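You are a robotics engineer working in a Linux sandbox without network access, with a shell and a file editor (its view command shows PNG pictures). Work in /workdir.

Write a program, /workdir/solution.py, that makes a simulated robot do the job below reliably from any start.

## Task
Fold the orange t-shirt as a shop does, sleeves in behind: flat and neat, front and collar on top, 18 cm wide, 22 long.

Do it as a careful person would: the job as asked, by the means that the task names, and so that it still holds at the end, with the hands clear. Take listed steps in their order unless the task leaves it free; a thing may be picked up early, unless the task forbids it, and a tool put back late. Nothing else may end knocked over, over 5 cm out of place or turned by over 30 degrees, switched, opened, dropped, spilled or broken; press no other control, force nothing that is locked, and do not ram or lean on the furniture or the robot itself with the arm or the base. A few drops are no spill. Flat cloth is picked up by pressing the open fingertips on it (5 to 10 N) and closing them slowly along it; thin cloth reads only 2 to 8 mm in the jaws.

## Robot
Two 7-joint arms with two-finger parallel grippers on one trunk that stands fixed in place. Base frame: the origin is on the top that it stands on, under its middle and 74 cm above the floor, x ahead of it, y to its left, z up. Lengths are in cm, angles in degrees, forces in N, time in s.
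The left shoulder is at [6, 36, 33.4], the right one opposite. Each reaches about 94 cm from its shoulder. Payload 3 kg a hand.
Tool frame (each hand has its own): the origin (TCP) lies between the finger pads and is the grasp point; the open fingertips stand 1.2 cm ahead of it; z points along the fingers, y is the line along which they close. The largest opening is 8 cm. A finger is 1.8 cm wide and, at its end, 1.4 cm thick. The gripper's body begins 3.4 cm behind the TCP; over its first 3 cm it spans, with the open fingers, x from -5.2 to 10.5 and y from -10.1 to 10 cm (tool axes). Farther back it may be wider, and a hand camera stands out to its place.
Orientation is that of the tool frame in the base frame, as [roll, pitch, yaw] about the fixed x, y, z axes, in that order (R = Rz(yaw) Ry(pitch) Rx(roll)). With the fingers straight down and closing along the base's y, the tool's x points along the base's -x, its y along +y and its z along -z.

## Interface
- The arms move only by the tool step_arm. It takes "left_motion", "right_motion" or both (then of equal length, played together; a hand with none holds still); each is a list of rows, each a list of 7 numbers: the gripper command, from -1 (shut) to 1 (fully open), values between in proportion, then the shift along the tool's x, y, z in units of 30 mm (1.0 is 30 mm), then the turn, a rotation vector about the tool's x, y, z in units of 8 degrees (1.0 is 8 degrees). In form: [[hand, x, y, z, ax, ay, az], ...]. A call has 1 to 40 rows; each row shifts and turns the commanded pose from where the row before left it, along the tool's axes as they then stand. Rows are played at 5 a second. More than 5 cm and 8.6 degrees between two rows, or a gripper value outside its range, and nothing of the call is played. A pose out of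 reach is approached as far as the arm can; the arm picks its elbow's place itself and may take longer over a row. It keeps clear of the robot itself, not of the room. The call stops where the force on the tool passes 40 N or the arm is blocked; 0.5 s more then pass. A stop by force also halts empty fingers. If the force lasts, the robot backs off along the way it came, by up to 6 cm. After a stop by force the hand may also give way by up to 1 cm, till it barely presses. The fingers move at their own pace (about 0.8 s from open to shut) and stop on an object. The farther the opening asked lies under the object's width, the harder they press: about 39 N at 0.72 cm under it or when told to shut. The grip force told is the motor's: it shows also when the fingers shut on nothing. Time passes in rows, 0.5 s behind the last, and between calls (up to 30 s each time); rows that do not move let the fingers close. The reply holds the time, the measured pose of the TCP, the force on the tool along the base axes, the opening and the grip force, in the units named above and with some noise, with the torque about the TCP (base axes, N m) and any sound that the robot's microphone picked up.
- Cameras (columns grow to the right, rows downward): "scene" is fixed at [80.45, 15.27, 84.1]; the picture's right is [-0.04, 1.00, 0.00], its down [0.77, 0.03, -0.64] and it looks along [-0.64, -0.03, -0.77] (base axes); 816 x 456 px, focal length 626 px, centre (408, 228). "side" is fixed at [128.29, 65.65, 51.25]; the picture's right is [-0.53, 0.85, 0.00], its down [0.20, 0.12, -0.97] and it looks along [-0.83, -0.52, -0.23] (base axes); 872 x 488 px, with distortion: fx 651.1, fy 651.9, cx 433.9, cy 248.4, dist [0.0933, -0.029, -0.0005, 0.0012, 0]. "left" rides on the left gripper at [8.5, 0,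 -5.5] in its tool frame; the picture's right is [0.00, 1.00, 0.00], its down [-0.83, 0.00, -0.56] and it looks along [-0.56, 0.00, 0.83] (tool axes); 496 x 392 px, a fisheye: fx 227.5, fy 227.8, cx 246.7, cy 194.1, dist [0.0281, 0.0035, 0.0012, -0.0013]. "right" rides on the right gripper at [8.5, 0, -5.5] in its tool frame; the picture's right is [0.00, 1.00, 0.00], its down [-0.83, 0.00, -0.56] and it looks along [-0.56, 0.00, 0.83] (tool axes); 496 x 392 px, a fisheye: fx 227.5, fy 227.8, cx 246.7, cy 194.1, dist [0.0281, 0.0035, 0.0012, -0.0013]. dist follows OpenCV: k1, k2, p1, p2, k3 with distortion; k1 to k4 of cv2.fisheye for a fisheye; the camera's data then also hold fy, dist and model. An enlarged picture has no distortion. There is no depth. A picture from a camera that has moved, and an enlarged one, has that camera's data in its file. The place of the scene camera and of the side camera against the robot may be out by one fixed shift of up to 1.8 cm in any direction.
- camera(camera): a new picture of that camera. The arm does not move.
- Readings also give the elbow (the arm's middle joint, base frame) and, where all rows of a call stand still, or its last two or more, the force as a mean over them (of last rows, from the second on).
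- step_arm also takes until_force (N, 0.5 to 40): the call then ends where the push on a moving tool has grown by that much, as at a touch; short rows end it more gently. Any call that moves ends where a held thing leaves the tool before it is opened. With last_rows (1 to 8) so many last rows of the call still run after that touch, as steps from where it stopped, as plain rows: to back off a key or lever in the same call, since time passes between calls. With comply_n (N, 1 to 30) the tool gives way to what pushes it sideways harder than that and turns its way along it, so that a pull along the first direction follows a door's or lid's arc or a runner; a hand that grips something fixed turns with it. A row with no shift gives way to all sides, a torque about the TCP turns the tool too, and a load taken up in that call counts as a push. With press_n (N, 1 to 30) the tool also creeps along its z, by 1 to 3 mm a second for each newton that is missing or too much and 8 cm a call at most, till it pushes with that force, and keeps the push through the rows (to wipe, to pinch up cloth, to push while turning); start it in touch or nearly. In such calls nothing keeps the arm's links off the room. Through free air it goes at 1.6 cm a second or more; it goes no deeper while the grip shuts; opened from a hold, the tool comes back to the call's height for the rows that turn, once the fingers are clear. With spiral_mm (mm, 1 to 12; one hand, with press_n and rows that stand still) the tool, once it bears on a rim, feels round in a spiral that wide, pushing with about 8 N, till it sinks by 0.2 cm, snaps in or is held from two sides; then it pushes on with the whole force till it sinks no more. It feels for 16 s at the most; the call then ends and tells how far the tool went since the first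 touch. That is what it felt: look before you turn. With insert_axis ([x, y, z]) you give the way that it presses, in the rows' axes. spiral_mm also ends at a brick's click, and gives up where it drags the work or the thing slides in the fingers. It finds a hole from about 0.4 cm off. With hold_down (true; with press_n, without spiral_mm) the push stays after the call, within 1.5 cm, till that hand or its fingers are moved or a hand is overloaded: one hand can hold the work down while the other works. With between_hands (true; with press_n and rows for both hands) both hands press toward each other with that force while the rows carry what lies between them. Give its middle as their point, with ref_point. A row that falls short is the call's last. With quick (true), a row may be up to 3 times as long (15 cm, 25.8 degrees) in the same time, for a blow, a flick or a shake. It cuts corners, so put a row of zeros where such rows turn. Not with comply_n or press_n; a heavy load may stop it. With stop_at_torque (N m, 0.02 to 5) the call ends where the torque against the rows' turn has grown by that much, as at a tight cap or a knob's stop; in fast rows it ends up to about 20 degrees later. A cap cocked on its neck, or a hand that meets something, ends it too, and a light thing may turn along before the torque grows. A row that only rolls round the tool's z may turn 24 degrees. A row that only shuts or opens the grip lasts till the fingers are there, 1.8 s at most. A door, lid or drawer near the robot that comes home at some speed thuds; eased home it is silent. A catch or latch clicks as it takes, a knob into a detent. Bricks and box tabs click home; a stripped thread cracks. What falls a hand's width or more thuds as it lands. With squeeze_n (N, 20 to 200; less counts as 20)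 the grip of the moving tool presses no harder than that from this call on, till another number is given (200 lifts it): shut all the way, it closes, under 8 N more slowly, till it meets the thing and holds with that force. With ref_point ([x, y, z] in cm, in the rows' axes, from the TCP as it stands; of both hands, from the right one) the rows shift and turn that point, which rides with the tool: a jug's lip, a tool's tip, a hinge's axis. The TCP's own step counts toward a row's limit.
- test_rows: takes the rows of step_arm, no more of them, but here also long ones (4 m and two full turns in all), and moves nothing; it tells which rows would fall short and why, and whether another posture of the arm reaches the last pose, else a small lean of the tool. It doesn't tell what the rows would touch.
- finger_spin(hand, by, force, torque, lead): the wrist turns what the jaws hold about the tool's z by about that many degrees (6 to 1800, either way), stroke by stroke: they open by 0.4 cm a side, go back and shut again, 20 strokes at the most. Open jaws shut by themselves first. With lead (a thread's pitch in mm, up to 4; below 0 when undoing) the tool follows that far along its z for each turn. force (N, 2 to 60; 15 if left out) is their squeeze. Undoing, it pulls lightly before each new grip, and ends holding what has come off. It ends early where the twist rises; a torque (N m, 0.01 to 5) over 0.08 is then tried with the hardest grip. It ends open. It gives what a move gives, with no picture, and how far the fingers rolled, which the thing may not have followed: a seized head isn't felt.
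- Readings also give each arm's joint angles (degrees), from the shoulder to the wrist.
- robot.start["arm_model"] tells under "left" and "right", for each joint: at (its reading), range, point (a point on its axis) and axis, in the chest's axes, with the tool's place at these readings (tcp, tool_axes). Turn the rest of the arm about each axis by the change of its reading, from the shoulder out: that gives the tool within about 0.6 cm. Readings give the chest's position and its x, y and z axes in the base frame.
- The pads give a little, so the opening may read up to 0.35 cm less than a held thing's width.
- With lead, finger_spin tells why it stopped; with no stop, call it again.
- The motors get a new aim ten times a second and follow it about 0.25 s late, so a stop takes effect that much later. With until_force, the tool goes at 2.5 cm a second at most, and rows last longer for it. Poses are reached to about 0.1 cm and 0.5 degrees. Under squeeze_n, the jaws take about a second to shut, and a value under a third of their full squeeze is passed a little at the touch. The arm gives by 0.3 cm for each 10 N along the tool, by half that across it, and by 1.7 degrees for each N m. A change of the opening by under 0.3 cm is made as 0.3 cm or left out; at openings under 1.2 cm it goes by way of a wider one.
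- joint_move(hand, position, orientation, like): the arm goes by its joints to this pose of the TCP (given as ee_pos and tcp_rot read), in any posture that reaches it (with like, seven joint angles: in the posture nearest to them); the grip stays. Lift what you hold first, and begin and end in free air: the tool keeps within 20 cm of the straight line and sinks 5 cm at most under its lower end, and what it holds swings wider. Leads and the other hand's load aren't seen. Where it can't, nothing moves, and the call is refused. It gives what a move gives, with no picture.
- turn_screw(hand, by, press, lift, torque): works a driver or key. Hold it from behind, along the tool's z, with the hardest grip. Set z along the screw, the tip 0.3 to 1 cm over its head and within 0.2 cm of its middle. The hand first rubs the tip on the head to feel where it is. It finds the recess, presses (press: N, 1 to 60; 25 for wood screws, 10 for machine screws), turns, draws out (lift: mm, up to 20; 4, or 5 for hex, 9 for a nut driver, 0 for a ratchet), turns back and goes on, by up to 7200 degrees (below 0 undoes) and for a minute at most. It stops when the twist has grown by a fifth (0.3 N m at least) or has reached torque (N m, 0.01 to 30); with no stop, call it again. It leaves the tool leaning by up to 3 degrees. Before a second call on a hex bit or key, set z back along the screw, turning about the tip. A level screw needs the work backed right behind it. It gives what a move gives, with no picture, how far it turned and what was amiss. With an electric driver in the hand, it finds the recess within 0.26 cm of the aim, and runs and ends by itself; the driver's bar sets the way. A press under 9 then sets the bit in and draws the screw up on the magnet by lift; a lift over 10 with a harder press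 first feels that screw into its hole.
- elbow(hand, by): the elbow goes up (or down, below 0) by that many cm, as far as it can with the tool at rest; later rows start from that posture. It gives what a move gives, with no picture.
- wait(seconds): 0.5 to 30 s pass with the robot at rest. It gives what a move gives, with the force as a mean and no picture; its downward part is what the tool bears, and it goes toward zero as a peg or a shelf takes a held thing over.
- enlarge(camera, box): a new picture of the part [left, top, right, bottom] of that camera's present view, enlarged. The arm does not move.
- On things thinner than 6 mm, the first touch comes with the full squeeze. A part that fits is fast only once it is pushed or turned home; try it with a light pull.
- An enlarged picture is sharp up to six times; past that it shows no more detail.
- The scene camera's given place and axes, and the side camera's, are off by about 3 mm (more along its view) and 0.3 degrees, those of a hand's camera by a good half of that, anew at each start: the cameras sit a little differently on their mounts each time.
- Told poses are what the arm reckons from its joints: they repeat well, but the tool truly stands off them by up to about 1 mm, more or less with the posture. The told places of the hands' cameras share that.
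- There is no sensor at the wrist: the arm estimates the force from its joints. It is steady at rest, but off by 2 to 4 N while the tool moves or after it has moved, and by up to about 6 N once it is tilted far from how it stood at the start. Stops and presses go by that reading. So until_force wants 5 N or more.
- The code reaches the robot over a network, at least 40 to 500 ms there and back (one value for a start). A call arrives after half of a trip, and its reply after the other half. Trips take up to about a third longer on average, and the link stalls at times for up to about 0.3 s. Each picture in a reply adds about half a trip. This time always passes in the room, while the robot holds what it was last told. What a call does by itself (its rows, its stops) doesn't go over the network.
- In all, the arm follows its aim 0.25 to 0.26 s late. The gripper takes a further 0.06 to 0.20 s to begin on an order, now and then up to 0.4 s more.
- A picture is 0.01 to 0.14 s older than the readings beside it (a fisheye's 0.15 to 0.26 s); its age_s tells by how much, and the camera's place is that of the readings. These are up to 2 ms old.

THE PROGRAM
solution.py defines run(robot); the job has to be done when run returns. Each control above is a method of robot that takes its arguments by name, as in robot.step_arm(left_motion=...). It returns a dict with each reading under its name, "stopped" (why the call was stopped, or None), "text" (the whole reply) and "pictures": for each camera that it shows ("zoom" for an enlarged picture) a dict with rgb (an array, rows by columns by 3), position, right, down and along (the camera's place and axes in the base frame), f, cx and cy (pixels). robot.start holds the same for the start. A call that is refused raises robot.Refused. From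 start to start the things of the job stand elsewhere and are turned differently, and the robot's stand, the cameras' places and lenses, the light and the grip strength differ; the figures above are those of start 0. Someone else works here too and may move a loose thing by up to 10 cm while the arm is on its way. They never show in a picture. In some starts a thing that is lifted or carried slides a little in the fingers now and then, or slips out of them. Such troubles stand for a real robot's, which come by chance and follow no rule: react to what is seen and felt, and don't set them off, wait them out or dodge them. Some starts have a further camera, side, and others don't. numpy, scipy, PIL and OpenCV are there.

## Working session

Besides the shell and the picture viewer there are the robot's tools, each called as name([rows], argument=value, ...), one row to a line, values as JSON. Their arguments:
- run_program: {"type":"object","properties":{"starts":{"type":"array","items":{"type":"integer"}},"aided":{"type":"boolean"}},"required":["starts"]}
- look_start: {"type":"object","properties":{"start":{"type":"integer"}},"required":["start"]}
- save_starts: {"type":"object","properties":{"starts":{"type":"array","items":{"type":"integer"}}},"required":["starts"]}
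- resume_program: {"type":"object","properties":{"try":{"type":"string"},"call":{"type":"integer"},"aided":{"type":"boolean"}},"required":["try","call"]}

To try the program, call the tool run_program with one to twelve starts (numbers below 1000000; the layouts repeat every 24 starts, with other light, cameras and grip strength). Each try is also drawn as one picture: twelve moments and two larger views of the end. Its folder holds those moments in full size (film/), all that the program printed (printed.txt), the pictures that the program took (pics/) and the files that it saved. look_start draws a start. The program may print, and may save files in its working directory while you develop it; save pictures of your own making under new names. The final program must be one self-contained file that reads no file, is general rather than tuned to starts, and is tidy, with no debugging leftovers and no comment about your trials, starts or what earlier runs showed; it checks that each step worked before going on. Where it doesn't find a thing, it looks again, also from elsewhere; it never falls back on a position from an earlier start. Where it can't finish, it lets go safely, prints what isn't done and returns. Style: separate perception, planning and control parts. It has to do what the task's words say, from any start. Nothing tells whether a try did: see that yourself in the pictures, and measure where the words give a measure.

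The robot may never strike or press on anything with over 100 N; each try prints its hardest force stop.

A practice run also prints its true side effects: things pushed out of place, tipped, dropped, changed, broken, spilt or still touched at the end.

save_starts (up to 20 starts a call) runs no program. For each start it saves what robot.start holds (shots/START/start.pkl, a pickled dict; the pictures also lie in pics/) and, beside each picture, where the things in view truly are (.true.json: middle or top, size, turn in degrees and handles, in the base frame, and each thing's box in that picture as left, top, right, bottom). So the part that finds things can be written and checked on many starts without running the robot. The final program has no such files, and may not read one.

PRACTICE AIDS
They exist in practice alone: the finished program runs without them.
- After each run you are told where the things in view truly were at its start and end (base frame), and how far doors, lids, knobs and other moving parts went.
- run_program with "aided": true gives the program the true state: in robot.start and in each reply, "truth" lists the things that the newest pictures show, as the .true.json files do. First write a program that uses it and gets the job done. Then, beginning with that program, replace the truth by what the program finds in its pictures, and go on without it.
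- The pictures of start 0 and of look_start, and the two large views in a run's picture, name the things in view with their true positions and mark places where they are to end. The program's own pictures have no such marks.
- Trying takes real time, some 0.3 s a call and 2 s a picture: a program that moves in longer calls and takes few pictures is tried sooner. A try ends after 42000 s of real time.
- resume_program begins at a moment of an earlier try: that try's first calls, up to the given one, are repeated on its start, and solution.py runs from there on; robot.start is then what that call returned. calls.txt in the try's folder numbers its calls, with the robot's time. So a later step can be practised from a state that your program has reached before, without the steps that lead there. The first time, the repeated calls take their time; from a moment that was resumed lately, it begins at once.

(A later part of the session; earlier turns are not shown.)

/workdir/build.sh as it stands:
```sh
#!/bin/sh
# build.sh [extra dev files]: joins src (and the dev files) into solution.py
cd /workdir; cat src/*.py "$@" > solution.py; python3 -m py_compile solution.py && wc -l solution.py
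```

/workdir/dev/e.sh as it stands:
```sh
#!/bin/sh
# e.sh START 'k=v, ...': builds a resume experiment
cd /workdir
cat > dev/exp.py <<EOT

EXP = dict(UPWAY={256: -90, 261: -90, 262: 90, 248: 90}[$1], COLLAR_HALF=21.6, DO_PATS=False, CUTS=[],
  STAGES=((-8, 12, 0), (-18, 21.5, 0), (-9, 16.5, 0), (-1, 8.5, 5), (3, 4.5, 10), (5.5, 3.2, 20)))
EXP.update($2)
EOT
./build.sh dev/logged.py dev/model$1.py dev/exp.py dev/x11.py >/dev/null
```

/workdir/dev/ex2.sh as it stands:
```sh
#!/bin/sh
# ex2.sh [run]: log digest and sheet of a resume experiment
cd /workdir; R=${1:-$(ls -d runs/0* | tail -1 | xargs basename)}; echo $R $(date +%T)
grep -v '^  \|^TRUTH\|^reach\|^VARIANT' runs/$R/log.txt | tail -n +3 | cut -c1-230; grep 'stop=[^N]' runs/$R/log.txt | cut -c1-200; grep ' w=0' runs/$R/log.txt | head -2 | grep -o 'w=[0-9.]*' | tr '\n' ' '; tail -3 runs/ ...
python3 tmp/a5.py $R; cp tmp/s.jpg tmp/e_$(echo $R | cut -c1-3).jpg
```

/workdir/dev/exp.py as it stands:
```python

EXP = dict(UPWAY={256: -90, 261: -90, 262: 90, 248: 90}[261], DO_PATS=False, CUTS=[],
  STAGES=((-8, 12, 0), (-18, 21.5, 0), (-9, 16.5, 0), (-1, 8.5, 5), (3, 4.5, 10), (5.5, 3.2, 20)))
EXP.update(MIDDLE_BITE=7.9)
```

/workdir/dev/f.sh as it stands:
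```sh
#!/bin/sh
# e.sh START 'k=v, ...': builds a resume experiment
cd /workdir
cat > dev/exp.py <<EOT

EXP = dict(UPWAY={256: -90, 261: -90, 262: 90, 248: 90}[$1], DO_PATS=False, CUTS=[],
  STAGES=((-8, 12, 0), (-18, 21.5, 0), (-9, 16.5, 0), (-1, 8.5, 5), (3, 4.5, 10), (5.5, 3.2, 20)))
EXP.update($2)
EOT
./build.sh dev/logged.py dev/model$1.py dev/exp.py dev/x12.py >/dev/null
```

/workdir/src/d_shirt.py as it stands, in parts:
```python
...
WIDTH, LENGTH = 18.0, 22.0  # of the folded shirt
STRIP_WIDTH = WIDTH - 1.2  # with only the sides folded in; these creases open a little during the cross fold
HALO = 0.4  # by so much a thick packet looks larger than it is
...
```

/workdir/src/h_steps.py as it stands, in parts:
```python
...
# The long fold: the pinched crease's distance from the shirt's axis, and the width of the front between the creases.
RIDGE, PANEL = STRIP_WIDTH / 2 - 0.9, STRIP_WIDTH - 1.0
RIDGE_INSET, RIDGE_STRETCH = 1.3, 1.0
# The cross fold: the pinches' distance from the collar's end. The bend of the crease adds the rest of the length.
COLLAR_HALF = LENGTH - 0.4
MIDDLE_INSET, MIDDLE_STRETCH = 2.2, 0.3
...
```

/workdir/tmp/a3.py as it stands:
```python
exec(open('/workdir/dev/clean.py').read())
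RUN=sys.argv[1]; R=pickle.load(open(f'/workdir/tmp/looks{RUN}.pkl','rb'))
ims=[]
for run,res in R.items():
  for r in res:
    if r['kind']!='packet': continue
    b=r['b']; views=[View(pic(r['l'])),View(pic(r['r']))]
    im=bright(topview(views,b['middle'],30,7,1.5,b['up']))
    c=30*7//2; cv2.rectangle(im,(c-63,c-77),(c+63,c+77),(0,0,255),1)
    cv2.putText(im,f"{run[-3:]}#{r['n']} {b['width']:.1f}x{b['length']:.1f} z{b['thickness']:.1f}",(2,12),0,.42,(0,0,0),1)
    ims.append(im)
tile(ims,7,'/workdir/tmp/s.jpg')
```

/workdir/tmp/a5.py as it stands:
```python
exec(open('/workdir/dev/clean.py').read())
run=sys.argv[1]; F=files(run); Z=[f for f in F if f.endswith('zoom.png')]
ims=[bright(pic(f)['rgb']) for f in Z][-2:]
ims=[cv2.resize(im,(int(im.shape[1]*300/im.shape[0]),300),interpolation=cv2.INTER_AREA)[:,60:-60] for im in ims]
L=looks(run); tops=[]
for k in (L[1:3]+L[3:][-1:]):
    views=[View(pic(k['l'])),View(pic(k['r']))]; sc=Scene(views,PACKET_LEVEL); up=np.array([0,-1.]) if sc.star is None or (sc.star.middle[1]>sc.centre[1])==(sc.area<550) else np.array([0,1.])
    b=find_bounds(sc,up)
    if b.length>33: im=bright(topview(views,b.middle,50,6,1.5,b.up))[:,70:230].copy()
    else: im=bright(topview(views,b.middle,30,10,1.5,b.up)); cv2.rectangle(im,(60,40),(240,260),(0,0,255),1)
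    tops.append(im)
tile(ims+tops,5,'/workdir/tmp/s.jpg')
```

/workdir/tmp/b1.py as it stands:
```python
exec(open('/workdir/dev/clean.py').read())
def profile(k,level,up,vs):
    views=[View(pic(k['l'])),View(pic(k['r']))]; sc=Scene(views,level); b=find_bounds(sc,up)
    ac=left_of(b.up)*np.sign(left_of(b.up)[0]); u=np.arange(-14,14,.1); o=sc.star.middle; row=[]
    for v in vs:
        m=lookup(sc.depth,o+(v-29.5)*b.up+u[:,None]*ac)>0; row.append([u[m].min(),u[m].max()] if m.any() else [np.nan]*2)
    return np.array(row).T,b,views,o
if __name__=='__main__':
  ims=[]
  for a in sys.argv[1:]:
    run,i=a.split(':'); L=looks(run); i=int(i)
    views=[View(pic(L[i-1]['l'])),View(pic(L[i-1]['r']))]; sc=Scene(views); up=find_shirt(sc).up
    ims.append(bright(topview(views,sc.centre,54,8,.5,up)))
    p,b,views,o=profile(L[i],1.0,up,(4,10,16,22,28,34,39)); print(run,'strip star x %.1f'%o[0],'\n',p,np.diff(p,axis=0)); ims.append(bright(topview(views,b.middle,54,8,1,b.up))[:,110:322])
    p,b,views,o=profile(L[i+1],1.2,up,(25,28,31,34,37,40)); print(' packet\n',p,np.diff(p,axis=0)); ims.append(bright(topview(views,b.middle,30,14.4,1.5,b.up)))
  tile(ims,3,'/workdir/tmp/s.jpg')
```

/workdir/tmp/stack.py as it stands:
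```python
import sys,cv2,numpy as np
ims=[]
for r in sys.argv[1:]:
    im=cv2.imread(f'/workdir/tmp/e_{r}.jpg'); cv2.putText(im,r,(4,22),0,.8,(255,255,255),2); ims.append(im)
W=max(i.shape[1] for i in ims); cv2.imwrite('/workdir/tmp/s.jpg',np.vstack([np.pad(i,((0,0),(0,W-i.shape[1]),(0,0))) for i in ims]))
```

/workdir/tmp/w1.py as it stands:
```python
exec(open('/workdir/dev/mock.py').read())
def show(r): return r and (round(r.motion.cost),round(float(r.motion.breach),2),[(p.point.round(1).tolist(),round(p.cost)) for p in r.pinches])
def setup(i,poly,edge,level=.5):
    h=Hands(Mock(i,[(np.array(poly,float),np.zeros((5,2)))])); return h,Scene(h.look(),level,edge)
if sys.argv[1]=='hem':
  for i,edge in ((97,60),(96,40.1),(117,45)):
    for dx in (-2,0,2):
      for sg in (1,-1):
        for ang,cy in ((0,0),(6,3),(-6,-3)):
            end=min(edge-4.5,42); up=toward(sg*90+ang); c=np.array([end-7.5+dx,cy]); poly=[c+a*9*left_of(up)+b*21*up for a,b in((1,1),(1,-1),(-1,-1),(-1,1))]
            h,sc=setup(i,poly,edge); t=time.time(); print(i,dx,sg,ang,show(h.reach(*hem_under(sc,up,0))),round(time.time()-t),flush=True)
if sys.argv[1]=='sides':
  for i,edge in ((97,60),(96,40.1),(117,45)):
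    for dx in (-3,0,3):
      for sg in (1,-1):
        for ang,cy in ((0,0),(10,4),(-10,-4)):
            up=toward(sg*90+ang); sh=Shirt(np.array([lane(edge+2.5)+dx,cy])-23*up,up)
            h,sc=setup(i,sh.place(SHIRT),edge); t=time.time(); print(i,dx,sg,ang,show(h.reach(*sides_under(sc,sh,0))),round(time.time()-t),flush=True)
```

resume_program(try="030_start261", call=60, aided=true)

```text
start 261: the program ran to its end; ended at 208 s after 33 calls; force stops 0; side effects: none; picture: runs/040_start261/film.png
truly, at the start (base frame, cm): orange t-shirt middle [17.5, 6.7, 2.8], its own corners (two of the hem, then the upper outer ends) [[16.6, 13.2, 0.2], [9.7, 7.0, 0.2], [8.5, 3.1, 0.1], [23.2, 14.0, 0.1]], the middle of its top edge [19.7, -3.3, 0.2], 20% lying open
truly, at the end (base frame, cm): orange t-shirt middle [33.7, -2.4, 1.8], its own corners (two of the hem, then the upper outer ends) [[40.8, -9.6, 1.2], [28.7, -10.9, 0.4], [37.2, -7.0, 1.4], [30.4, -9.2, 2.5]], the middle of its top edge [32.1, -12.8, 0.3], 26% lying open
```

```bash
cd /workdir; dev/ex2.sh; cp bak/solution030.py solution.py; python3 tmp/b1.py $(ls runs | tail -1):1
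```

```text
040_start261 23:48:06
NOTE strip [16.5 41.6  1.6] 92 off 0.3 z 3.4 open 0.44 mid [33.7 -1.2] up -88.0
NOTE   truth [array([  5.7, -18.4,   0.1]), array([ -1.8, -19.9,   0.2]), array([ 5.4, 10.8,  0.1]), array([-5.7, 12.5,  0.9])] [-0.9 19.2  0.2]
NOTE packet [19.6 23.   3.1] 86 off 1.2 z 4.4 open 0.26 mid [33.7 -3. ] up -91.5
NOTE   truth [array([7.3, 6.4, 1.2]), array([-4.7,  8. ,  0.4]), array([3.6, 3.9, 1.4]), array([-3.1,  6.2,  2.5])] [-1.3  9.8  0.3]
w=0.68 w=0.45 T=419
040_start261 strip star x 33.6 
 [[-5.9 -7.1 -7.8 -7.7 -7.6 -7.6 -7.5]
 [ 8.3  8.3  8.1  8.2  8.   8.1  8.2]] [[14.2 15.4 15.9 15.9 15.6 15.7 15.7]]
 packet
 [[-8.2 -8.4 -7.8 -7.7 -8.1 -8.3]
 [ 9.2  9.5  9.8 10.9 10.8 10.3]] [[17.4 17.9 17.6 18.6 18.9 18.6]]
```

View /workdir/tmp/s.jpg

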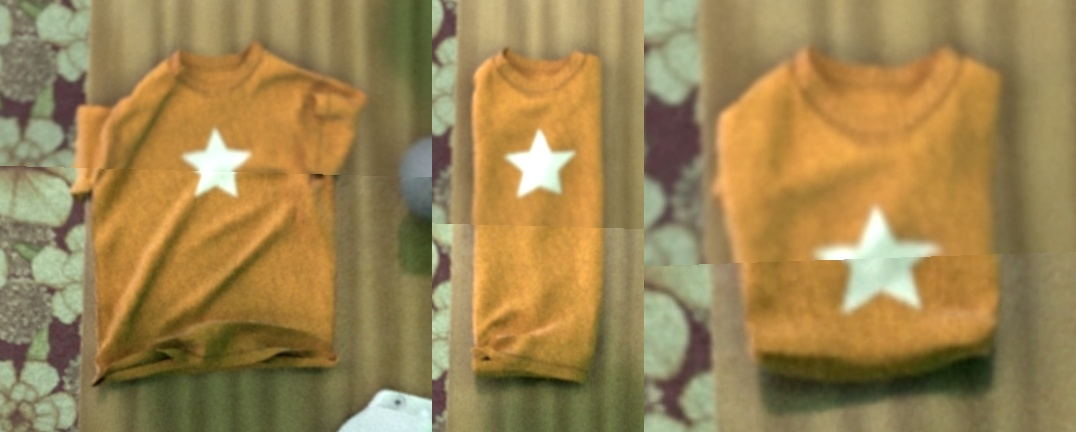

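```bash
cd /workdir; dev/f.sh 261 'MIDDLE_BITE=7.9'
```

```text
(no output)
```

resume_program(try="030_start261", call=60, aided=true)

```text
start 261: the program ran to its end; ended at 209 s after 34 calls; force stops 0; side effects: none; picture: runs/041_start261/film.png
truly, at the start (base frame, cm): orange t-shirt middle [17.5, 6.7, 2.8], its own corners (two of the hem, then the upper outer ends) [[16.6, 13.2, 0.2], [9.7, 7.0, 0.2], [8.5, 3.1, 0.1], [23.2, 14.0, 0.1]], the middle of its top edge [19.7, -3.3, 0.2], 20% lying open
truly, at the end (base frame, cm): orange t-shirt middle [33.2, -2.3, 1.8], its own corners (two of the hem, then the upper outer ends) [[40.9, -8.9, 0.9], [31.5, -11.2, 1.1], [35.2, -5.4, 1.7], [28.9, -8.9, 2.1]], the middle of its top edge [32.3, -12.7, 0.2], 26% lying open
```

```bash
cd /workdir; dev/ex2.sh; cp bak/solution030.py solution.py; python3 tmp/b1.py $(ls runs | tail -1):1; python3 tmp/stack.py $(ls tmp/e_0*.jpg | tail -2 | grep -o '0[0-9][0-9]')
```

```text
041_start261 00:25:46
NOTE strip [16.6 42.   1.9] 92 off 0.4 z 3.7 open 0.44 mid [33.2 -1.7] up -88.5
NOTE   truth [array([  6.9, -16.3,   0.2]), array([ -2.1, -20. ,   0.2]), array([ 3.8, 10.7,  0.1]), array([-4.5, 14.4,  0.6])] [-0.3 19.8  0.2]
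NOTE packet [19.  23.   3.2] 84 off 1.6 z 4.6 open 0.26 mid [33.4 -3.4] up -90.0
NOTE   truth [array([7.5, 5.5, 0.9]), array([-1.9,  7.8,  1.1]), array([1.8, 2. , 1.7]), array([-4.5,  5.5,  2.1])] [-1.1  9.3  0.2]
w=0.22 w=0.42 T=436
041_start261 strip star x 33.0 
 [[-7.3 -7.5 -7.7 -7.6 -7.3 -7.2 -7.1]
 [ 8.1  8.6  8.2  8.   7.6  8.4  8.5]] [[15.4 16.1 15.9 15.6 14.9 15.6 15.6]]
 packet
 [[-7.6 -7.6 -7.4 -7.4 -7.9 -7.9]
 [ 9.   9.5 10.3 11.  10.2  9.5]] [[16.6 17.1 17.7 18.4 18.1 17.4]]
```

View /workdir/tmp/s.jpg

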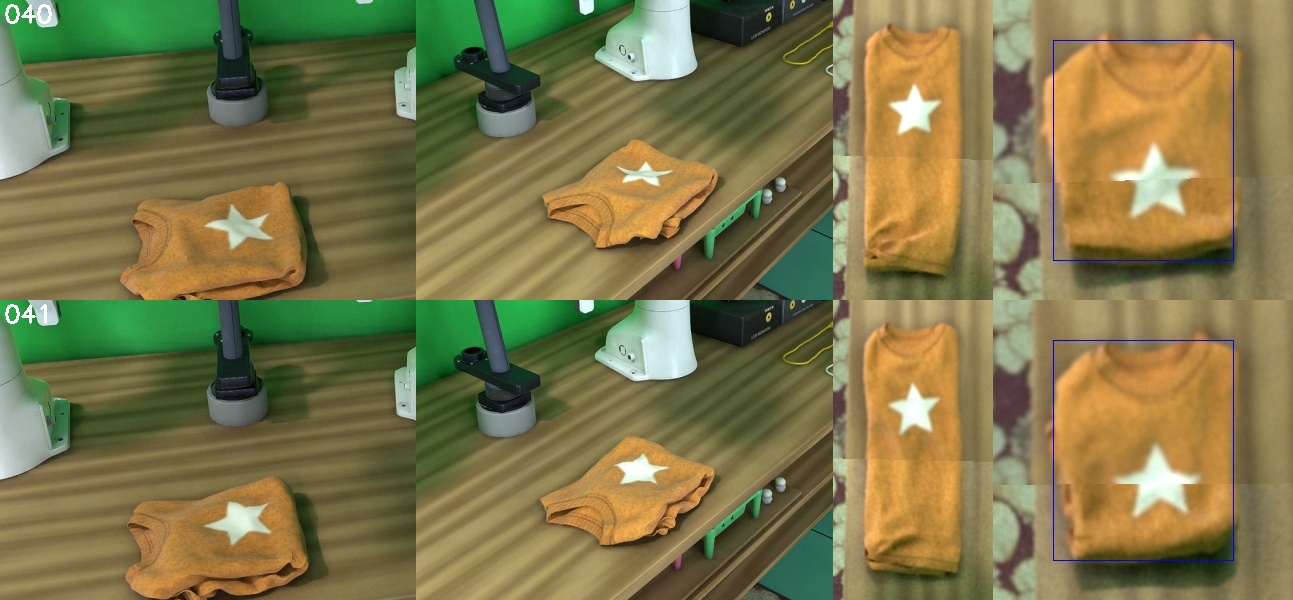

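```bash
cd /workdir; python3 - <<'EOF'
def sub(f,a,b):
    s=open(f).read(); assert s.count(a)==1,(f,a); open(f,'w').write(s.replace(a,b))
sub('src/h_steps.py','RIDGE, PANEL = STRIP_WIDTH / 2 - 0.9, STRIP_WIDTH - 1.0','RIDGE, PANEL = STRIP_WIDTH / 2 - 0.7, STRIP_WIDTH - 1.0')
sub('src/d_shirt.py','STRIP_WIDTH = WIDTH - 1.2','STRIP_WIDTH = WIDTH - 1.0')
sub('src/h_steps.py','COLLAR_HALF = LENGTH - 0.4','COLLAR_HALF = LENGTH - 0.7')
EOF
./build.sh; cat tmp/u7.py; for s in 256 262; do timeout 280 python3 tmp/u7.py $s 2>&1 | tail -5 | cut -c1-200; done; python3 -m pyflakes solution.py 2>&1 | head; sed -n '/^def sides_under/,/^def pat_at/p' solution.py
```

```text
1594 solution.py
exec(open('/workdir/dev/mock.py').read()); os.chdir('/workdir/tmp'); import hashlib
exec(open('/workdir/solution.py').read())
i=int(sys.argv[1]); k=real_heap(i)[1]; sh=Shirt(np.array([26,23.]),toward(-90)); bad=Shirt(np.array([25,-22.]),toward(90)); st=(sh.place([0,29.5]),-90)
M=Mock(i,[real_heap(i),(np.array([[14,23],[44,23],[43,-8],[15,-10.]]),k),(bad.place(SHIRT),k,(bad.place([4,29.5]),90)),(np.array([[40,-21],[41,21],[33,14],[15,15],[15,-15],[33,-14.]]),k),(sh.place(SHIRT),k,st),(np.array([[24,-21],[42,-21],[42,22],[24,22.]]),k,(np.array([33,-7.]),-90)),(np.array([[24,-21],[42,-21],[42,1],[24,1.]]),k,(np.array([33,-7.]),-90))]); M.stretch=14
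thickness=lambda s,m:2.5
H=[]; sa=M.step_arm
def spy(**kw):
    o=sa(**kw); H.append(str([o[s+'_ee_pos'] for s in SIDES]+[o[s+'_grip_width'] for s in SIDES])); return o
M.step_arm=spy; MOST_STEPS=9; run(M); print(len(H),hashlib.md5(''.join(H).encode()).hexdigest()); open('h.txt','w').write('\n'.join(H))
  File "<string>", line 1579, in finish
  File "<string>", line 1539, in fold_sides
  File "<string>", line 1532, in _fold
  File "<string>", line 463, in find_bounds
TypeError: <lambda>() missing 1 required positional argument: 'm'
  File "<string>", line 1579, in finish
  File "<string>", line 1539, in fold_sides
  File "<string>", line 1532, in _fold
  File "<string>", line 463, in find_bounds
TypeError: <lambda>() missing 1 required positional argument: 'm'
python3.13: No module named pyflakes
def sides_under(scene, shirt, misses):
    """Spots and routes that hang the shirt by its outer crease and lay it down on its two sides."""
    like = Pinch(shirt.across, RIDGE_BITE + 0.5 * misses, 0.2)
    spots = [crease_spot(scene, shirt.place([RIDGE, v]), way, like, RIDGE_INSET)
             for v, way in ((-2, shirt.up), (FULL_LENGTH + 2, -shirt.up))]
    end = np.array([min(scene.edge - 4.5, 42), 0])
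    sleeve_down, hem_down = (0, RIDGE + 23.2, 0), (7.3 - PANEL, RIDGE + 15.2, 0)
    stages = ((-3, 24, 0), (0, 36, 0), sleeve_down, hem_down, (-PANEL - 3.7, PANEL, 0), (0.5 - PANEL, PANEL, 0),
              (7.3 - PANEL, 7.0, 0), (-5.6, 3, 5), (0, 2.2, 15))
    return spots, lambda pinches: [sweep(pinches, end, toward(0), stages, RIDGE_STRETCH)]


def hem_under(scene, strip, misses):
    """Spots and routes that hang the strip by its middle and lay its collar half down on its hem half.

    The hem must swing clear of the table, and then be drawn out taut, or its end stays turned under.
    """
    up = strip.up
    middle = strip.middle + (strip.length / 2 - COLLAR_HALF) * up
    likes = [(way, Pinch(up, MIDDLE_BITE + 0.5 * misses, 0.5, -25 * way)) for way in (left_of(up), -left_of(up))]
    spots = [[replace(pinch, cost=pinch.cost + 15 * less) for less in (0, 0.5, 1.0)
              for pinch in crease_spot(scene, middle - 15 * way, way, like, MIDDLE_INSET - less)]
             for way, like in likes]
    stages = (-8, 12, 0), (-18, 22.3, 0), (-9, 17, 0), (-1, 8.5, 5), (3, 4.5, 10), (5.5, 3.2, 20)

    def routes(pinches):
        return [sweep(pinches, (pinches[0].point + pinches[1].point) / 2, -up, stages, MIDDLE_STRETCH)]

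    return spots, routes


def pat_at(packet, aside, from_crease):
```

```bash
cd /workdir; sed -i 's/lambda s,m:2.5/lambda s:2.5/' tmp/u7.py; (for s in 256 262; do timeout 280 python3 tmp/u7.py $s 2>&1 | tail -3 | cut -c1-200; done) & timeout 500 python3 tmp/w1.py sides > tmp/w1.txt; wait; wc -l < tmp/w1.txt; grep None tmp/w1.txt
```

```text
The shirt is folded, front on top, 18.2 cm wide, 22.5 cm long and 2.5 cm thick.
99 268fb0c928564771ae7dbb852bf5a21c
The shirt is folded, front on top, 18.2 cm wide, 22.5 cm long and 2.5 cm thick.
99 c5dfa39878a0f21592cbe7fee7ac6aea
54
```

```bash
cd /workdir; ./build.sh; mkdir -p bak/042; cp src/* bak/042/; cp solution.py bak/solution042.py
```

```text
1594 solution.py
```

run_program(starts=[265,268,270,271,273,274,276,279,281,282,284,287])

```text
start 265: the program ran to its end; ended at 1223 s after 592 calls; force stops 0; side effects: none; picture: runs/042_start265/film.png
truly, at the start (base frame, cm): orange t-shirt middle [22.6, -6.6, 2.8], its own corners (two of the hem, then the upper outer ends) [[19.9, -12.6, 0.2], [29.0, -11.0, 0.2], [32.1, -8.3, 0.1], [13.8, -9.9, 0.1]], the middle of its top edge [25.9, 3.0, 0.2], 20% lying open; small screen middle [33.5, -61.0, 11.3], turned -90.0 degrees
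truly, at the end (base frame, cm): orange t-shirt middle [34.4, -2.5, 1.3], its own corners (two of the hem, then the upper outer ends) [[38.4, -13.2, 0.6], [28.4, -12.3, 2.2], [36.8, -8.1, 1.4], [30.5, -5.7, 2.5]], the middle of its top edge [34.0, -13.1, 1.0], 26% lying open
Starting over: the shirt is 26.5 cm wide, 22.1 cm long and 2.8 cm thick, and not neat.
step 15 failed: the shirt seems to have been moved
Starting over: the shirt is 20.6 cm wide, 23.8 cm long and 2.4 cm thick, and not neat.
The shirt is folded, front on top, 19.7 cm wide, 22.5 cm long and 2.5 cm thick.

start 268: the program ran to its end; ended at 719 s after 329 calls; force stops 0; side effects: none; picture: runs/042_start268/film.png
truly, at the start (base frame, cm): orange t-shirt middle [26.2, 4.6, 2.8], its own corners (two of the hem, then the upper outer ends) [[29.2, 10.4, 0.2], [20.1, 9.3, 0.2], [16.8, 6.8, 0.1], [35.1, 7.3, 0.1]], the middle of its top edge [22.3, -4.8, 0.2], 20% lying open
truly, at the end (base frame, cm): orange t-shirt middle [32.7, -3.3, 1.5], its own corners (two of the hem, then the upper outer ends) [[31.5, -12.3, 0.2], [30.4, -12.5, 0.3], [36.5, -6.5, 0.9], [31.4, -4.1, 2.4]], the middle of its top edge [31.5, -15.1, 1.3], 25% lying open
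Starting over: the shirt is 22.2 cm wide, 22.6 cm long and 2.8 cm thick, and not neat.
Starting over: with its sides folded the shirt is 20.9 cm wide, 42.0 cm long and 1.2 cm thick, and not tidy.
The shirt is folded, front on top, 18.5 cm wide, 23.2 cm long and 2.6 cm thick.

start 270: the program ran to its end; ended at 1170 s after 522 calls; force stops 0; side effects: none; picture: runs/042_start270/film.png
truly, at the start (base frame, cm): orange t-shirt middle [18.4, 8.0, 2.8], its own corners (two of the hem, then the upper outer ends) [[19.3, 14.5, 0.2], [11.0, 10.5, 0.2], [8.8, 7.1, 0.1], [25.9, 13.5, 0.1]], the middle of its top edge [17.7, -2.1, 0.2], 20% lying open
truly, at the end (base frame, cm): orange t-shirt middle [33.0, 0.2, 1.3], its own corners (two of the hem, then the upper outer ends) [[30.3, 10.3, 0.2], [39.7, 8.1, 0.9], [30.8, 3.9, 2.6], [31.9, 4.7, 0.9]], the middle of its top edge [34.5, 11.6, 0.2], 28% lying open
Starting over: the shirt is 21.2 cm wide, 22.8 cm long and 2.8 cm thick, and not neat.
step 9 failed: there is no cloth between the fingers
step 12 failed: there is no cloth between the fingers
The shirt is folded, front on top, 19.4 cm wide, 24.0 cm long and 2.7 cm thick.

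start 271: the program ran to its end; ended at 260 s after 141 calls; force stops 0; side effects: none; picture: runs/042_start271/film.png
truly, at the start (base frame, cm): orange t-shirt middle [16.6, -6.2, 2.8], its own corners (two of the hem, then the upper outer ends) [[16.5, -12.7, 0.2], [24.2, -7.8, 0.2], [26.1, -4.2, 0.1], [9.8, -12.5, 0.1]], the middle of its top edge [16.2, 4.0, 0.2], 21% lying open
truly, at the end (base frame, cm): orange t-shirt middle [35.3, 0.1, 1.5], its own corners (two of the hem, then the upper outer ends) [[27.8, 9.3, 0.3], [45.4, 4.4, 2.4], [30.3, 5.0, 1.9], [37.2, 2.0, 0.8]], the middle of its top edge [36.5, 10.7, 0.8], 25% lying open
The shirt is folded, front on top, 19.0 cm wide, 22.5 cm long and 3.1 cm thick.

start 273: the program ran to its end; ended at 959 s after 434 calls; force stops 0; side effects: none; picture: runs/042_start273/film.png
truly, at the start (base frame, cm): orange t-shirt middle [17.9, -0.5, 2.8], its own corners (two of the hem, then the upper outer ends) [[17.5, -7.0, 0.2], [25.4, -2.3, 0.2], [27.4, 1.3, 0.1], [10.8, -6.6, 0.1]], the middle of its top edge [17.7, 9.7, 0.2], 20% lying open; small screen middle [33.5, -61.0, 11.3], turned -90.0 degrees
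truly, at the end (base frame, cm): orange t-shirt middle [35.8, 3.9, 1.2], its own corners (two of the hem, then the upper outer ends) [[29.5, 16.5, 0.7], [40.6, 13.7, 0.6], [32.8, 9.2, 1.5], [43.2, 4.6, 1.1]], the middle of its top edge [35.1, 14.5, 0.4], 27% lying open
step 1 failed: there is no cloth between the fingers
step 2 failed: there is no cloth between the fingers
step 3 failed: there is no cloth between the fingers
Starting over: the shirt is 17.2 cm wide, 24.2 cm long and 2.3 cm thick, and not neat.
The shirt is folded, front on top, 19.2 cm wide, 23.5 cm long and 2.0 cm thick.

start 274: the program ran to its end; ended at 1651 s after 876 calls; force stops 1, the hardest at 62 N; side effects: none; picture: runs/042_start274/film.png
truly, at the start (base frame, cm): orange t-shirt middle [24.6, 1.8, 2.8], its own corners (two of the hem, then the upper outer ends) [[26.3, 8.1, 0.2], [17.6, 5.1, 0.2], [14.9, 2.1, 0.1], [32.8, 6.3, 0.1]], the middle of its top edge [22.7, -8.2, 0.2], 21% lying open
truly, at the end (base frame, cm): orange t-shirt middle [33.4, 3.3, 1.1], its own corners (two of the hem, then the upper outer ends) [[28.7, 15.7, 1.3], [41.1, 14.4, 1.1], [27.4, 6.7, 1.5], [37.9, 7.1, 0.7]], the middle of its top edge [33.1, 13.1, 0.8], 27% lying open
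Starting over: the shirt is 16.3 cm wide, 23.2 cm long and 5.5 cm thick, and not neat.
Starting over: the shirt is 17.4 cm wide, 25.1 cm long and 3.2 cm thick, and not neat.
Starting over: the shirt is 24.3 cm wide, 23.2 cm long and 3.2 cm thick, and not neat.
Starting over: the shirt is 20.0 cm wide, 24.3 cm long and 2.4 cm thick, and not neat.
step 21 failed: stopped in row 7 (right hand): the held thing left the tool; the commanded pose is now the measured one
step 25 failed: stopped in row 27 (right hand): the force on the tool passed its limit at 62 N (the readings are from after the stop); the commanded pose is now the measured one
Starting over: the shirt is 18.8 cm wide, 24.4 cm long and 2.0 cm thick, and not neat.
The shirt is folded, front on top, 19.9 cm wide, 23.0 cm long and 2.0 cm thick.

start 276: the program ran to its end; ended at 1817 s after 709 calls; force stops 1, the hardest at 49 N; side effects: none; picture: runs/042_start276/film.png
truly, at the start (base frame, cm): orange t-shirt middle [26.7, 6.4, 2.8], its own corners (two of the hem, then the upper outer ends) [[29.7, 12.2, 0.2], [20.6, 11.1, 0.2], [17.3, 8.7, 0.1], [35.6, 9.1, 0.1]], the middle of its top edge [22.7, -3.0, 0.2], 20% lying open
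truly, at the end (base frame, cm): orange t-shirt middle [32.8, -1.2, 1.4], its own corners (two of the hem, then the upper outer ends) [[41.8, -9.5, 1.6], [23.5, -8.4, 0.6], [39.2, -4.3, 1.4], [30.0, -6.7, 1.8]], the middle of its top edge [30.3, -10.8, 0.3], 26% lying open
Starting over: the shirt is 20.5 cm wide, 23.0 cm long and 2.0 cm thick, and not neat.
step 10 failed: there is no cloth between the fingers
step 11 failed: there is no cloth between the fingers
Starting over: a crease of the shirt is out of reach.
Starting over: the shirt is 21.2 cm wide, 22.2 cm long and 3.2 cm thick, and not neat.
Starting over: with its sides folded the shirt is 20.5 cm wide, 42.0 cm long and 1.8 cm thick, and not tidy.
The shirt is folded, front on top, 20.3 cm wide, 23.6 cm long and 2.6 cm thick.

start 279: the program ran to its end; ended at 431 s after 215 calls; force stops 0; side effects: none; picture: runs/042_start279/film.png
truly, at the start (base frame, cm): orange t-shirt middle [18.2, 3.8, 2.8], its own corners (two of the hem, then the upper outer ends) [[18.5, -2.7, 0.2], [25.9, 2.8, 0.2], [27.5, 6.5, 0.1], [11.8, -3.0, 0.1]], the middle of its top edge [17.0, 13.9, 0.2], 20% lying open
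truly, at the end (base frame, cm): orange t-shirt middle [33.8, -2.5, 1.2], its own corners (two of the hem, then the upper outer ends) [[37.6, -14.1, 0.6], [28.8, -13.8, 1.1], [35.3, -6.4, 0.5], [28.0, -4.9, 1.5]], the middle of its top edge [33.5, -12.8, 0.6], 27% lying open
The shirt is folded, front on top, 18.7 cm wide, 22.8 cm long and 2.3 cm thick.

start 281: the program ran to its end; ended at 875 s after 360 calls; force stops 0; side effects: none; picture: runs/042_start281/film.png
truly, at the start (base frame, cm): orange t-shirt middle [22.5, 0.2, 2.8], its own corners (two of the hem, then the upper outer ends) [[20.4, -6.0, 0.2], [29.3, -3.5, 0.2], [32.1, -0.5, 0.1], [14.1, -3.9, 0.1]], the middle of its top edge [24.8, 10.1, 0.2], 21% lying open
truly, at the end (base frame, cm): orange t-shirt middle [35.6, -1.6, 1.4], its own corners (two of the hem, then the upper outer ends) [[44.9, -8.8, 0.3], [26.2, -10.4, 0.4], [42.8, -3.1, 1.8], [34.7, -4.6, 1.7]], the middle of its top edge [34.4, -11.7, 0.5], 25% lying open
Starting over: the shirt is 16.9 cm wide, 22.6 cm long and 5.3 cm thick, and not neat.
The shirt is folded, front on top, 19.7 cm wide, 23.1 cm long and 2.7 cm thick.

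start 282: the program ran to its end; ended at 1360 s after 523 calls; force stops 0; side effects: none; picture: runs/042_start282/film.png
truly, at the start (base frame, cm): orange t-shirt middle [19.5, 3.0, 2.8], its own corners (two of the hem, then the upper outer ends) [[23.4, 8.1, 0.2], [14.3, 8.7, 0.2], [10.6, 6.9, 0.1], [28.7, 4.0, 0.1]], the middle of its top edge [13.9, -5.5, 0.2], 20% lying open
truly, at the end (base frame, cm): orange t-shirt middle [32.1, -4.5, 1.5], its own corners (two of the hem, then the upper outer ends) [[33.0, -12.3, 0.2], [30.5, -12.2, 0.2], [32.9, -8.8, 0.9], [29.0, -8.9, 3.0]], the middle of its top edge [32.8, -16.1, 0.2], 28% lying open
Starting over: with its sides folded the shirt is 16.8 cm wide, 42.8 cm long and 2.7 cm thick, and not tidy.
step 10 failed: there is no cloth between the fingers
Starting over: the shirt is 23.9 cm wide, 22.9 cm long and 1.9 cm thick, and not neat.
The shirt is folded, front on top, 20.0 cm wide, 24.1 cm long and 2.5 cm thick.

start 284: the program ran to its end; ended at 1863 s after 839 calls; force stops 2, the hardest at 67 N; side effects: none; picture: runs/042_start284/film.png
truly, at the start (base frame, cm): orange t-shirt middle [19.3, -2.8, 2.8], its own corners (two of the hem, then the upper outer ends) [[23.5, 2.3, 0.2], [14.3, 3.2, 0.2], [10.6, 1.5, 0.1], [28.6, -2.1, 0.1]], the middle of its top edge [13.4, -11.1, 0.2], 20% lying open
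truly, at the end (base frame, cm): orange t-shirt middle [32.7, -1.6, 1.5], its own corners (two of the hem, then the upper outer ends) [[36.4, -10.6, 0.5], [24.2, -8.9, 0.1], [38.6, -4.1, 1.8], [29.7, -7.8, 1.1]], the middle of its top edge [32.1, -11.6, 0.3], 26% lying open
Starting over: the shirt is 21.5 cm wide, 23.2 cm long and 2.0 cm thick, and not neat.
Starting over: the shirt is 22.3 cm wide, 22.5 cm long and 2.3 cm thick, and not neat.
Starting over: the shirt is 22.8 cm wide, 23.6 cm long and 2.6 cm thick, and not neat.
Starting over: the shirt is 23.1 cm wide, 22.9 cm long and 2.6 cm thick, and not neat.
The shirt is not folded as asked: it is 19.9 cm wide, 24.7 cm long and 1.8 cm thick, and not neat.

start 287: the program ran to its end; ended at 65 s after 31 calls; force stops 0; side effects: child tee on the floor; picture: runs/042_start287/film.png
truly, at the start (base frame, cm): orange t-shirt middle [19.7, 1.4, 2.8], its own corners (two of the hem, then the upper outer ends) [[20.6, 7.9, 0.2], [12.3, 3.9, 0.2], [10.1, 0.5, 0.1], [27.2, 6.9, 0.1]], the middle of its top edge [19.0, -8.7, 0.2], 20% lying open
truly, at the end (base frame, cm): orange t-shirt middle [40.0, 5.0, -71.9], its own corners (two of the hem, then the upper outer ends) [[31.3, 15.6, -72.4], [35.1, 7.5, -73.3], [46.5, -12.8, -72.5], [33.8, 11.7, -69.8]], the middle of its top edge [47.0, -6.6, -70.6], 29% lying open
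The shirt is not folded as asked: the shirt is not to be seen on the table.
```

```bash
cd /workdir; python3 tmp/a1.py 042; python3 tmp/a3.py 042
```

```text
042_start265
.........
   #202 S 17.4x44.0 f0.90 z1.8 up-90 -> P 26.5x22.1 f0.78 z2.8 |.......
   #365 S 17.8x41.8 f0.88 z2.2 up-90 -> P 20.5x22.5 f0.83 z3.6 | 20.3 20.5 20.5 20.7 20.7 20.6......
   #574 S 17.1x44.1 f0.92 z2.1 up-90 -> P 19.4x21.1 f0.87 z3.5 | 19.5 19.3 19.5 19.6 19.7 19.7
042_start268
.......
   #161 S 18.7x43.2 f0.87 z1.7 up-92 -> P 22.2x22.6 f0.84 z2.8 |..
   #238 S 20.9x42.0 f0.72 z1.2 up-88..
   #296 S 17.5x44.6 f0.85 z2.5 up-92 -> P 18.6x22.7 f0.84 z4.0 | 18.2 18.2 18.1 18.3 18.3 18.5
042_start270
.....
   #116 S 16.6x42.6 f0.87 z2.1 up-86 -> P 20.6x21.7 f0.79 z3.5 | 20.6 20.6 20.7 20.8 21.2...............
   #498 S 16.0x42.2 f0.89 z2.6 up90 -> P 19.0x22.2 f0.88 z3.4 | 19.0 19.1 19.3 19.4 19.5 19.4
042_start271
....
   #89 S 16.0x40.2 f0.87 z2.3 up90 -> P 19.3x22.0 f0.81 z3.9 | 19.4 19.9 20.0 20.0 19.5 19.0
042_start273
............
   #256 S 16.6x44.2 f0.86 z1.3 up90 -> P 17.0x23.0 f0.89 z3.4 | 17.0 17.0 17.0 17.1 17.1 17.2...
   #402 S 17.5x44.9 f0.89 z1.3 up90 -> P 18.7x23.8 f0.85 z2.7 | 19.1 19.0 19.1 19.0 19.2 19.2
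042_start274
...
   #74 S 16.0x43.1 f0.82 z3.3 up92 -> P 16.3x23.2 f0.86 z5.5 |....
   #192 S 17.3x43.8 f0.87 z2.5 up-90 -> P 18.4x23.0 f0.85 z4.5 | 17.4 18.6 17.1 17.3 17.2 17.4....
   #362 S 18.5x41.7 f0.82 z2.1 up-90 -> P 24.3x23.2 f0.78 z3.2 |..
   #430 S 17.3x44.2 f0.86 z1.6 up-89 -> P 19.8x23.0 f0.83 z2.8 | 19.7 19.7 19.9 20.0 19.9 20.0........
   #680 S 16.6x41.5 f0.84 z1.8 up-89 -> P 18.5x22.6 f0.87 z2.8 | 18.5 18.5 18.6 18.8 18.5 18.8.....
   #865 S 17.6x44.2 f0.88 z1.2 up88 -> P 20.0x22.9 f0.85 z2.4 | 20.1 20.0 20.1 20.1 20.2 19.9
042_start276
.....
   #118 S 17.3x44.5 f0.92 z1.8 up-89 -> P 20.5x22.2 f0.87 z2.7 | 20.5 20.6 20.8 20.7 20.6 20.5.............
   #468 S 16.9x43.5 f0.91 z1.7 up-88 -> P 21.2x22.2 f0.86 z3.2 |......
   #618 S 20.5x42.0 f0.79 z1.8 up-90...
   #694 S 18.9x42.9 f0.83 z1.9 up-88 -> P 19.7x21.7 f0.84 z3.1 | 19.7 19.7 20.0 19.9 20.0 20.3
042_start279
........
   #172 S 17.3x44.5 f0.90 z3.9 up-90 -> P 18.4x21.6 f0.91 z2.8 | 18.4 18.1 18.2 18.5 18.5 18.7
042_start281
.....
   #115 S 16.1x41.0 f0.84 z2.9 up92 -> P 16.9x22.6 f0.83 z5.3 |.........
   #328 S 16.8x43.5 f0.87 z1.8 up-88 -> P 19.4x22.0 f0.83 z3.7 | 19.6 19.6 19.6 19.7 19.6 19.7
042_start282
.....
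   #117 S 16.8x42.8 f0.81 z2.7 up96.........
   #318 S 17.5x44.4 f0.90 z1.2 up-90 -> P 23.9x22.9 f0.80 z1.9 |........
   #508 S 17.7x43.7 f0.85 z2.0 up-90 -> P 19.9x23.3 f0.86 z3.6 | 20.0 20.0 20.1 20.0 20.0 20.0
042_start284
...
   #72 S 17.5x43.7 f0.87 z1.4 up-88 -> P 21.5x23.2 f0.81 z2.0 |....
   #189 S 18.0x44.5 f0.90 z0.8 up90 -> P 22.3x22.5 f0.82 z2.3 |.....
   #321 S 18.4x44.7 f0.82 z1.3 up88 -> P 22.8x23.6 f0.80 z2.6 |..........
   #545 S 19.6x42.2 f0.82 z1.7 up90 -> P 23.1x22.9 f0.80 z2.6 |.............
   #826 S 17.0x43.0 f0.85 z1.8 up-88 -> P 19.9x23.0 f0.82 z3.3 | 19.8 19.9 19.9 20.0 19.8 19.9
042_start287
.
```

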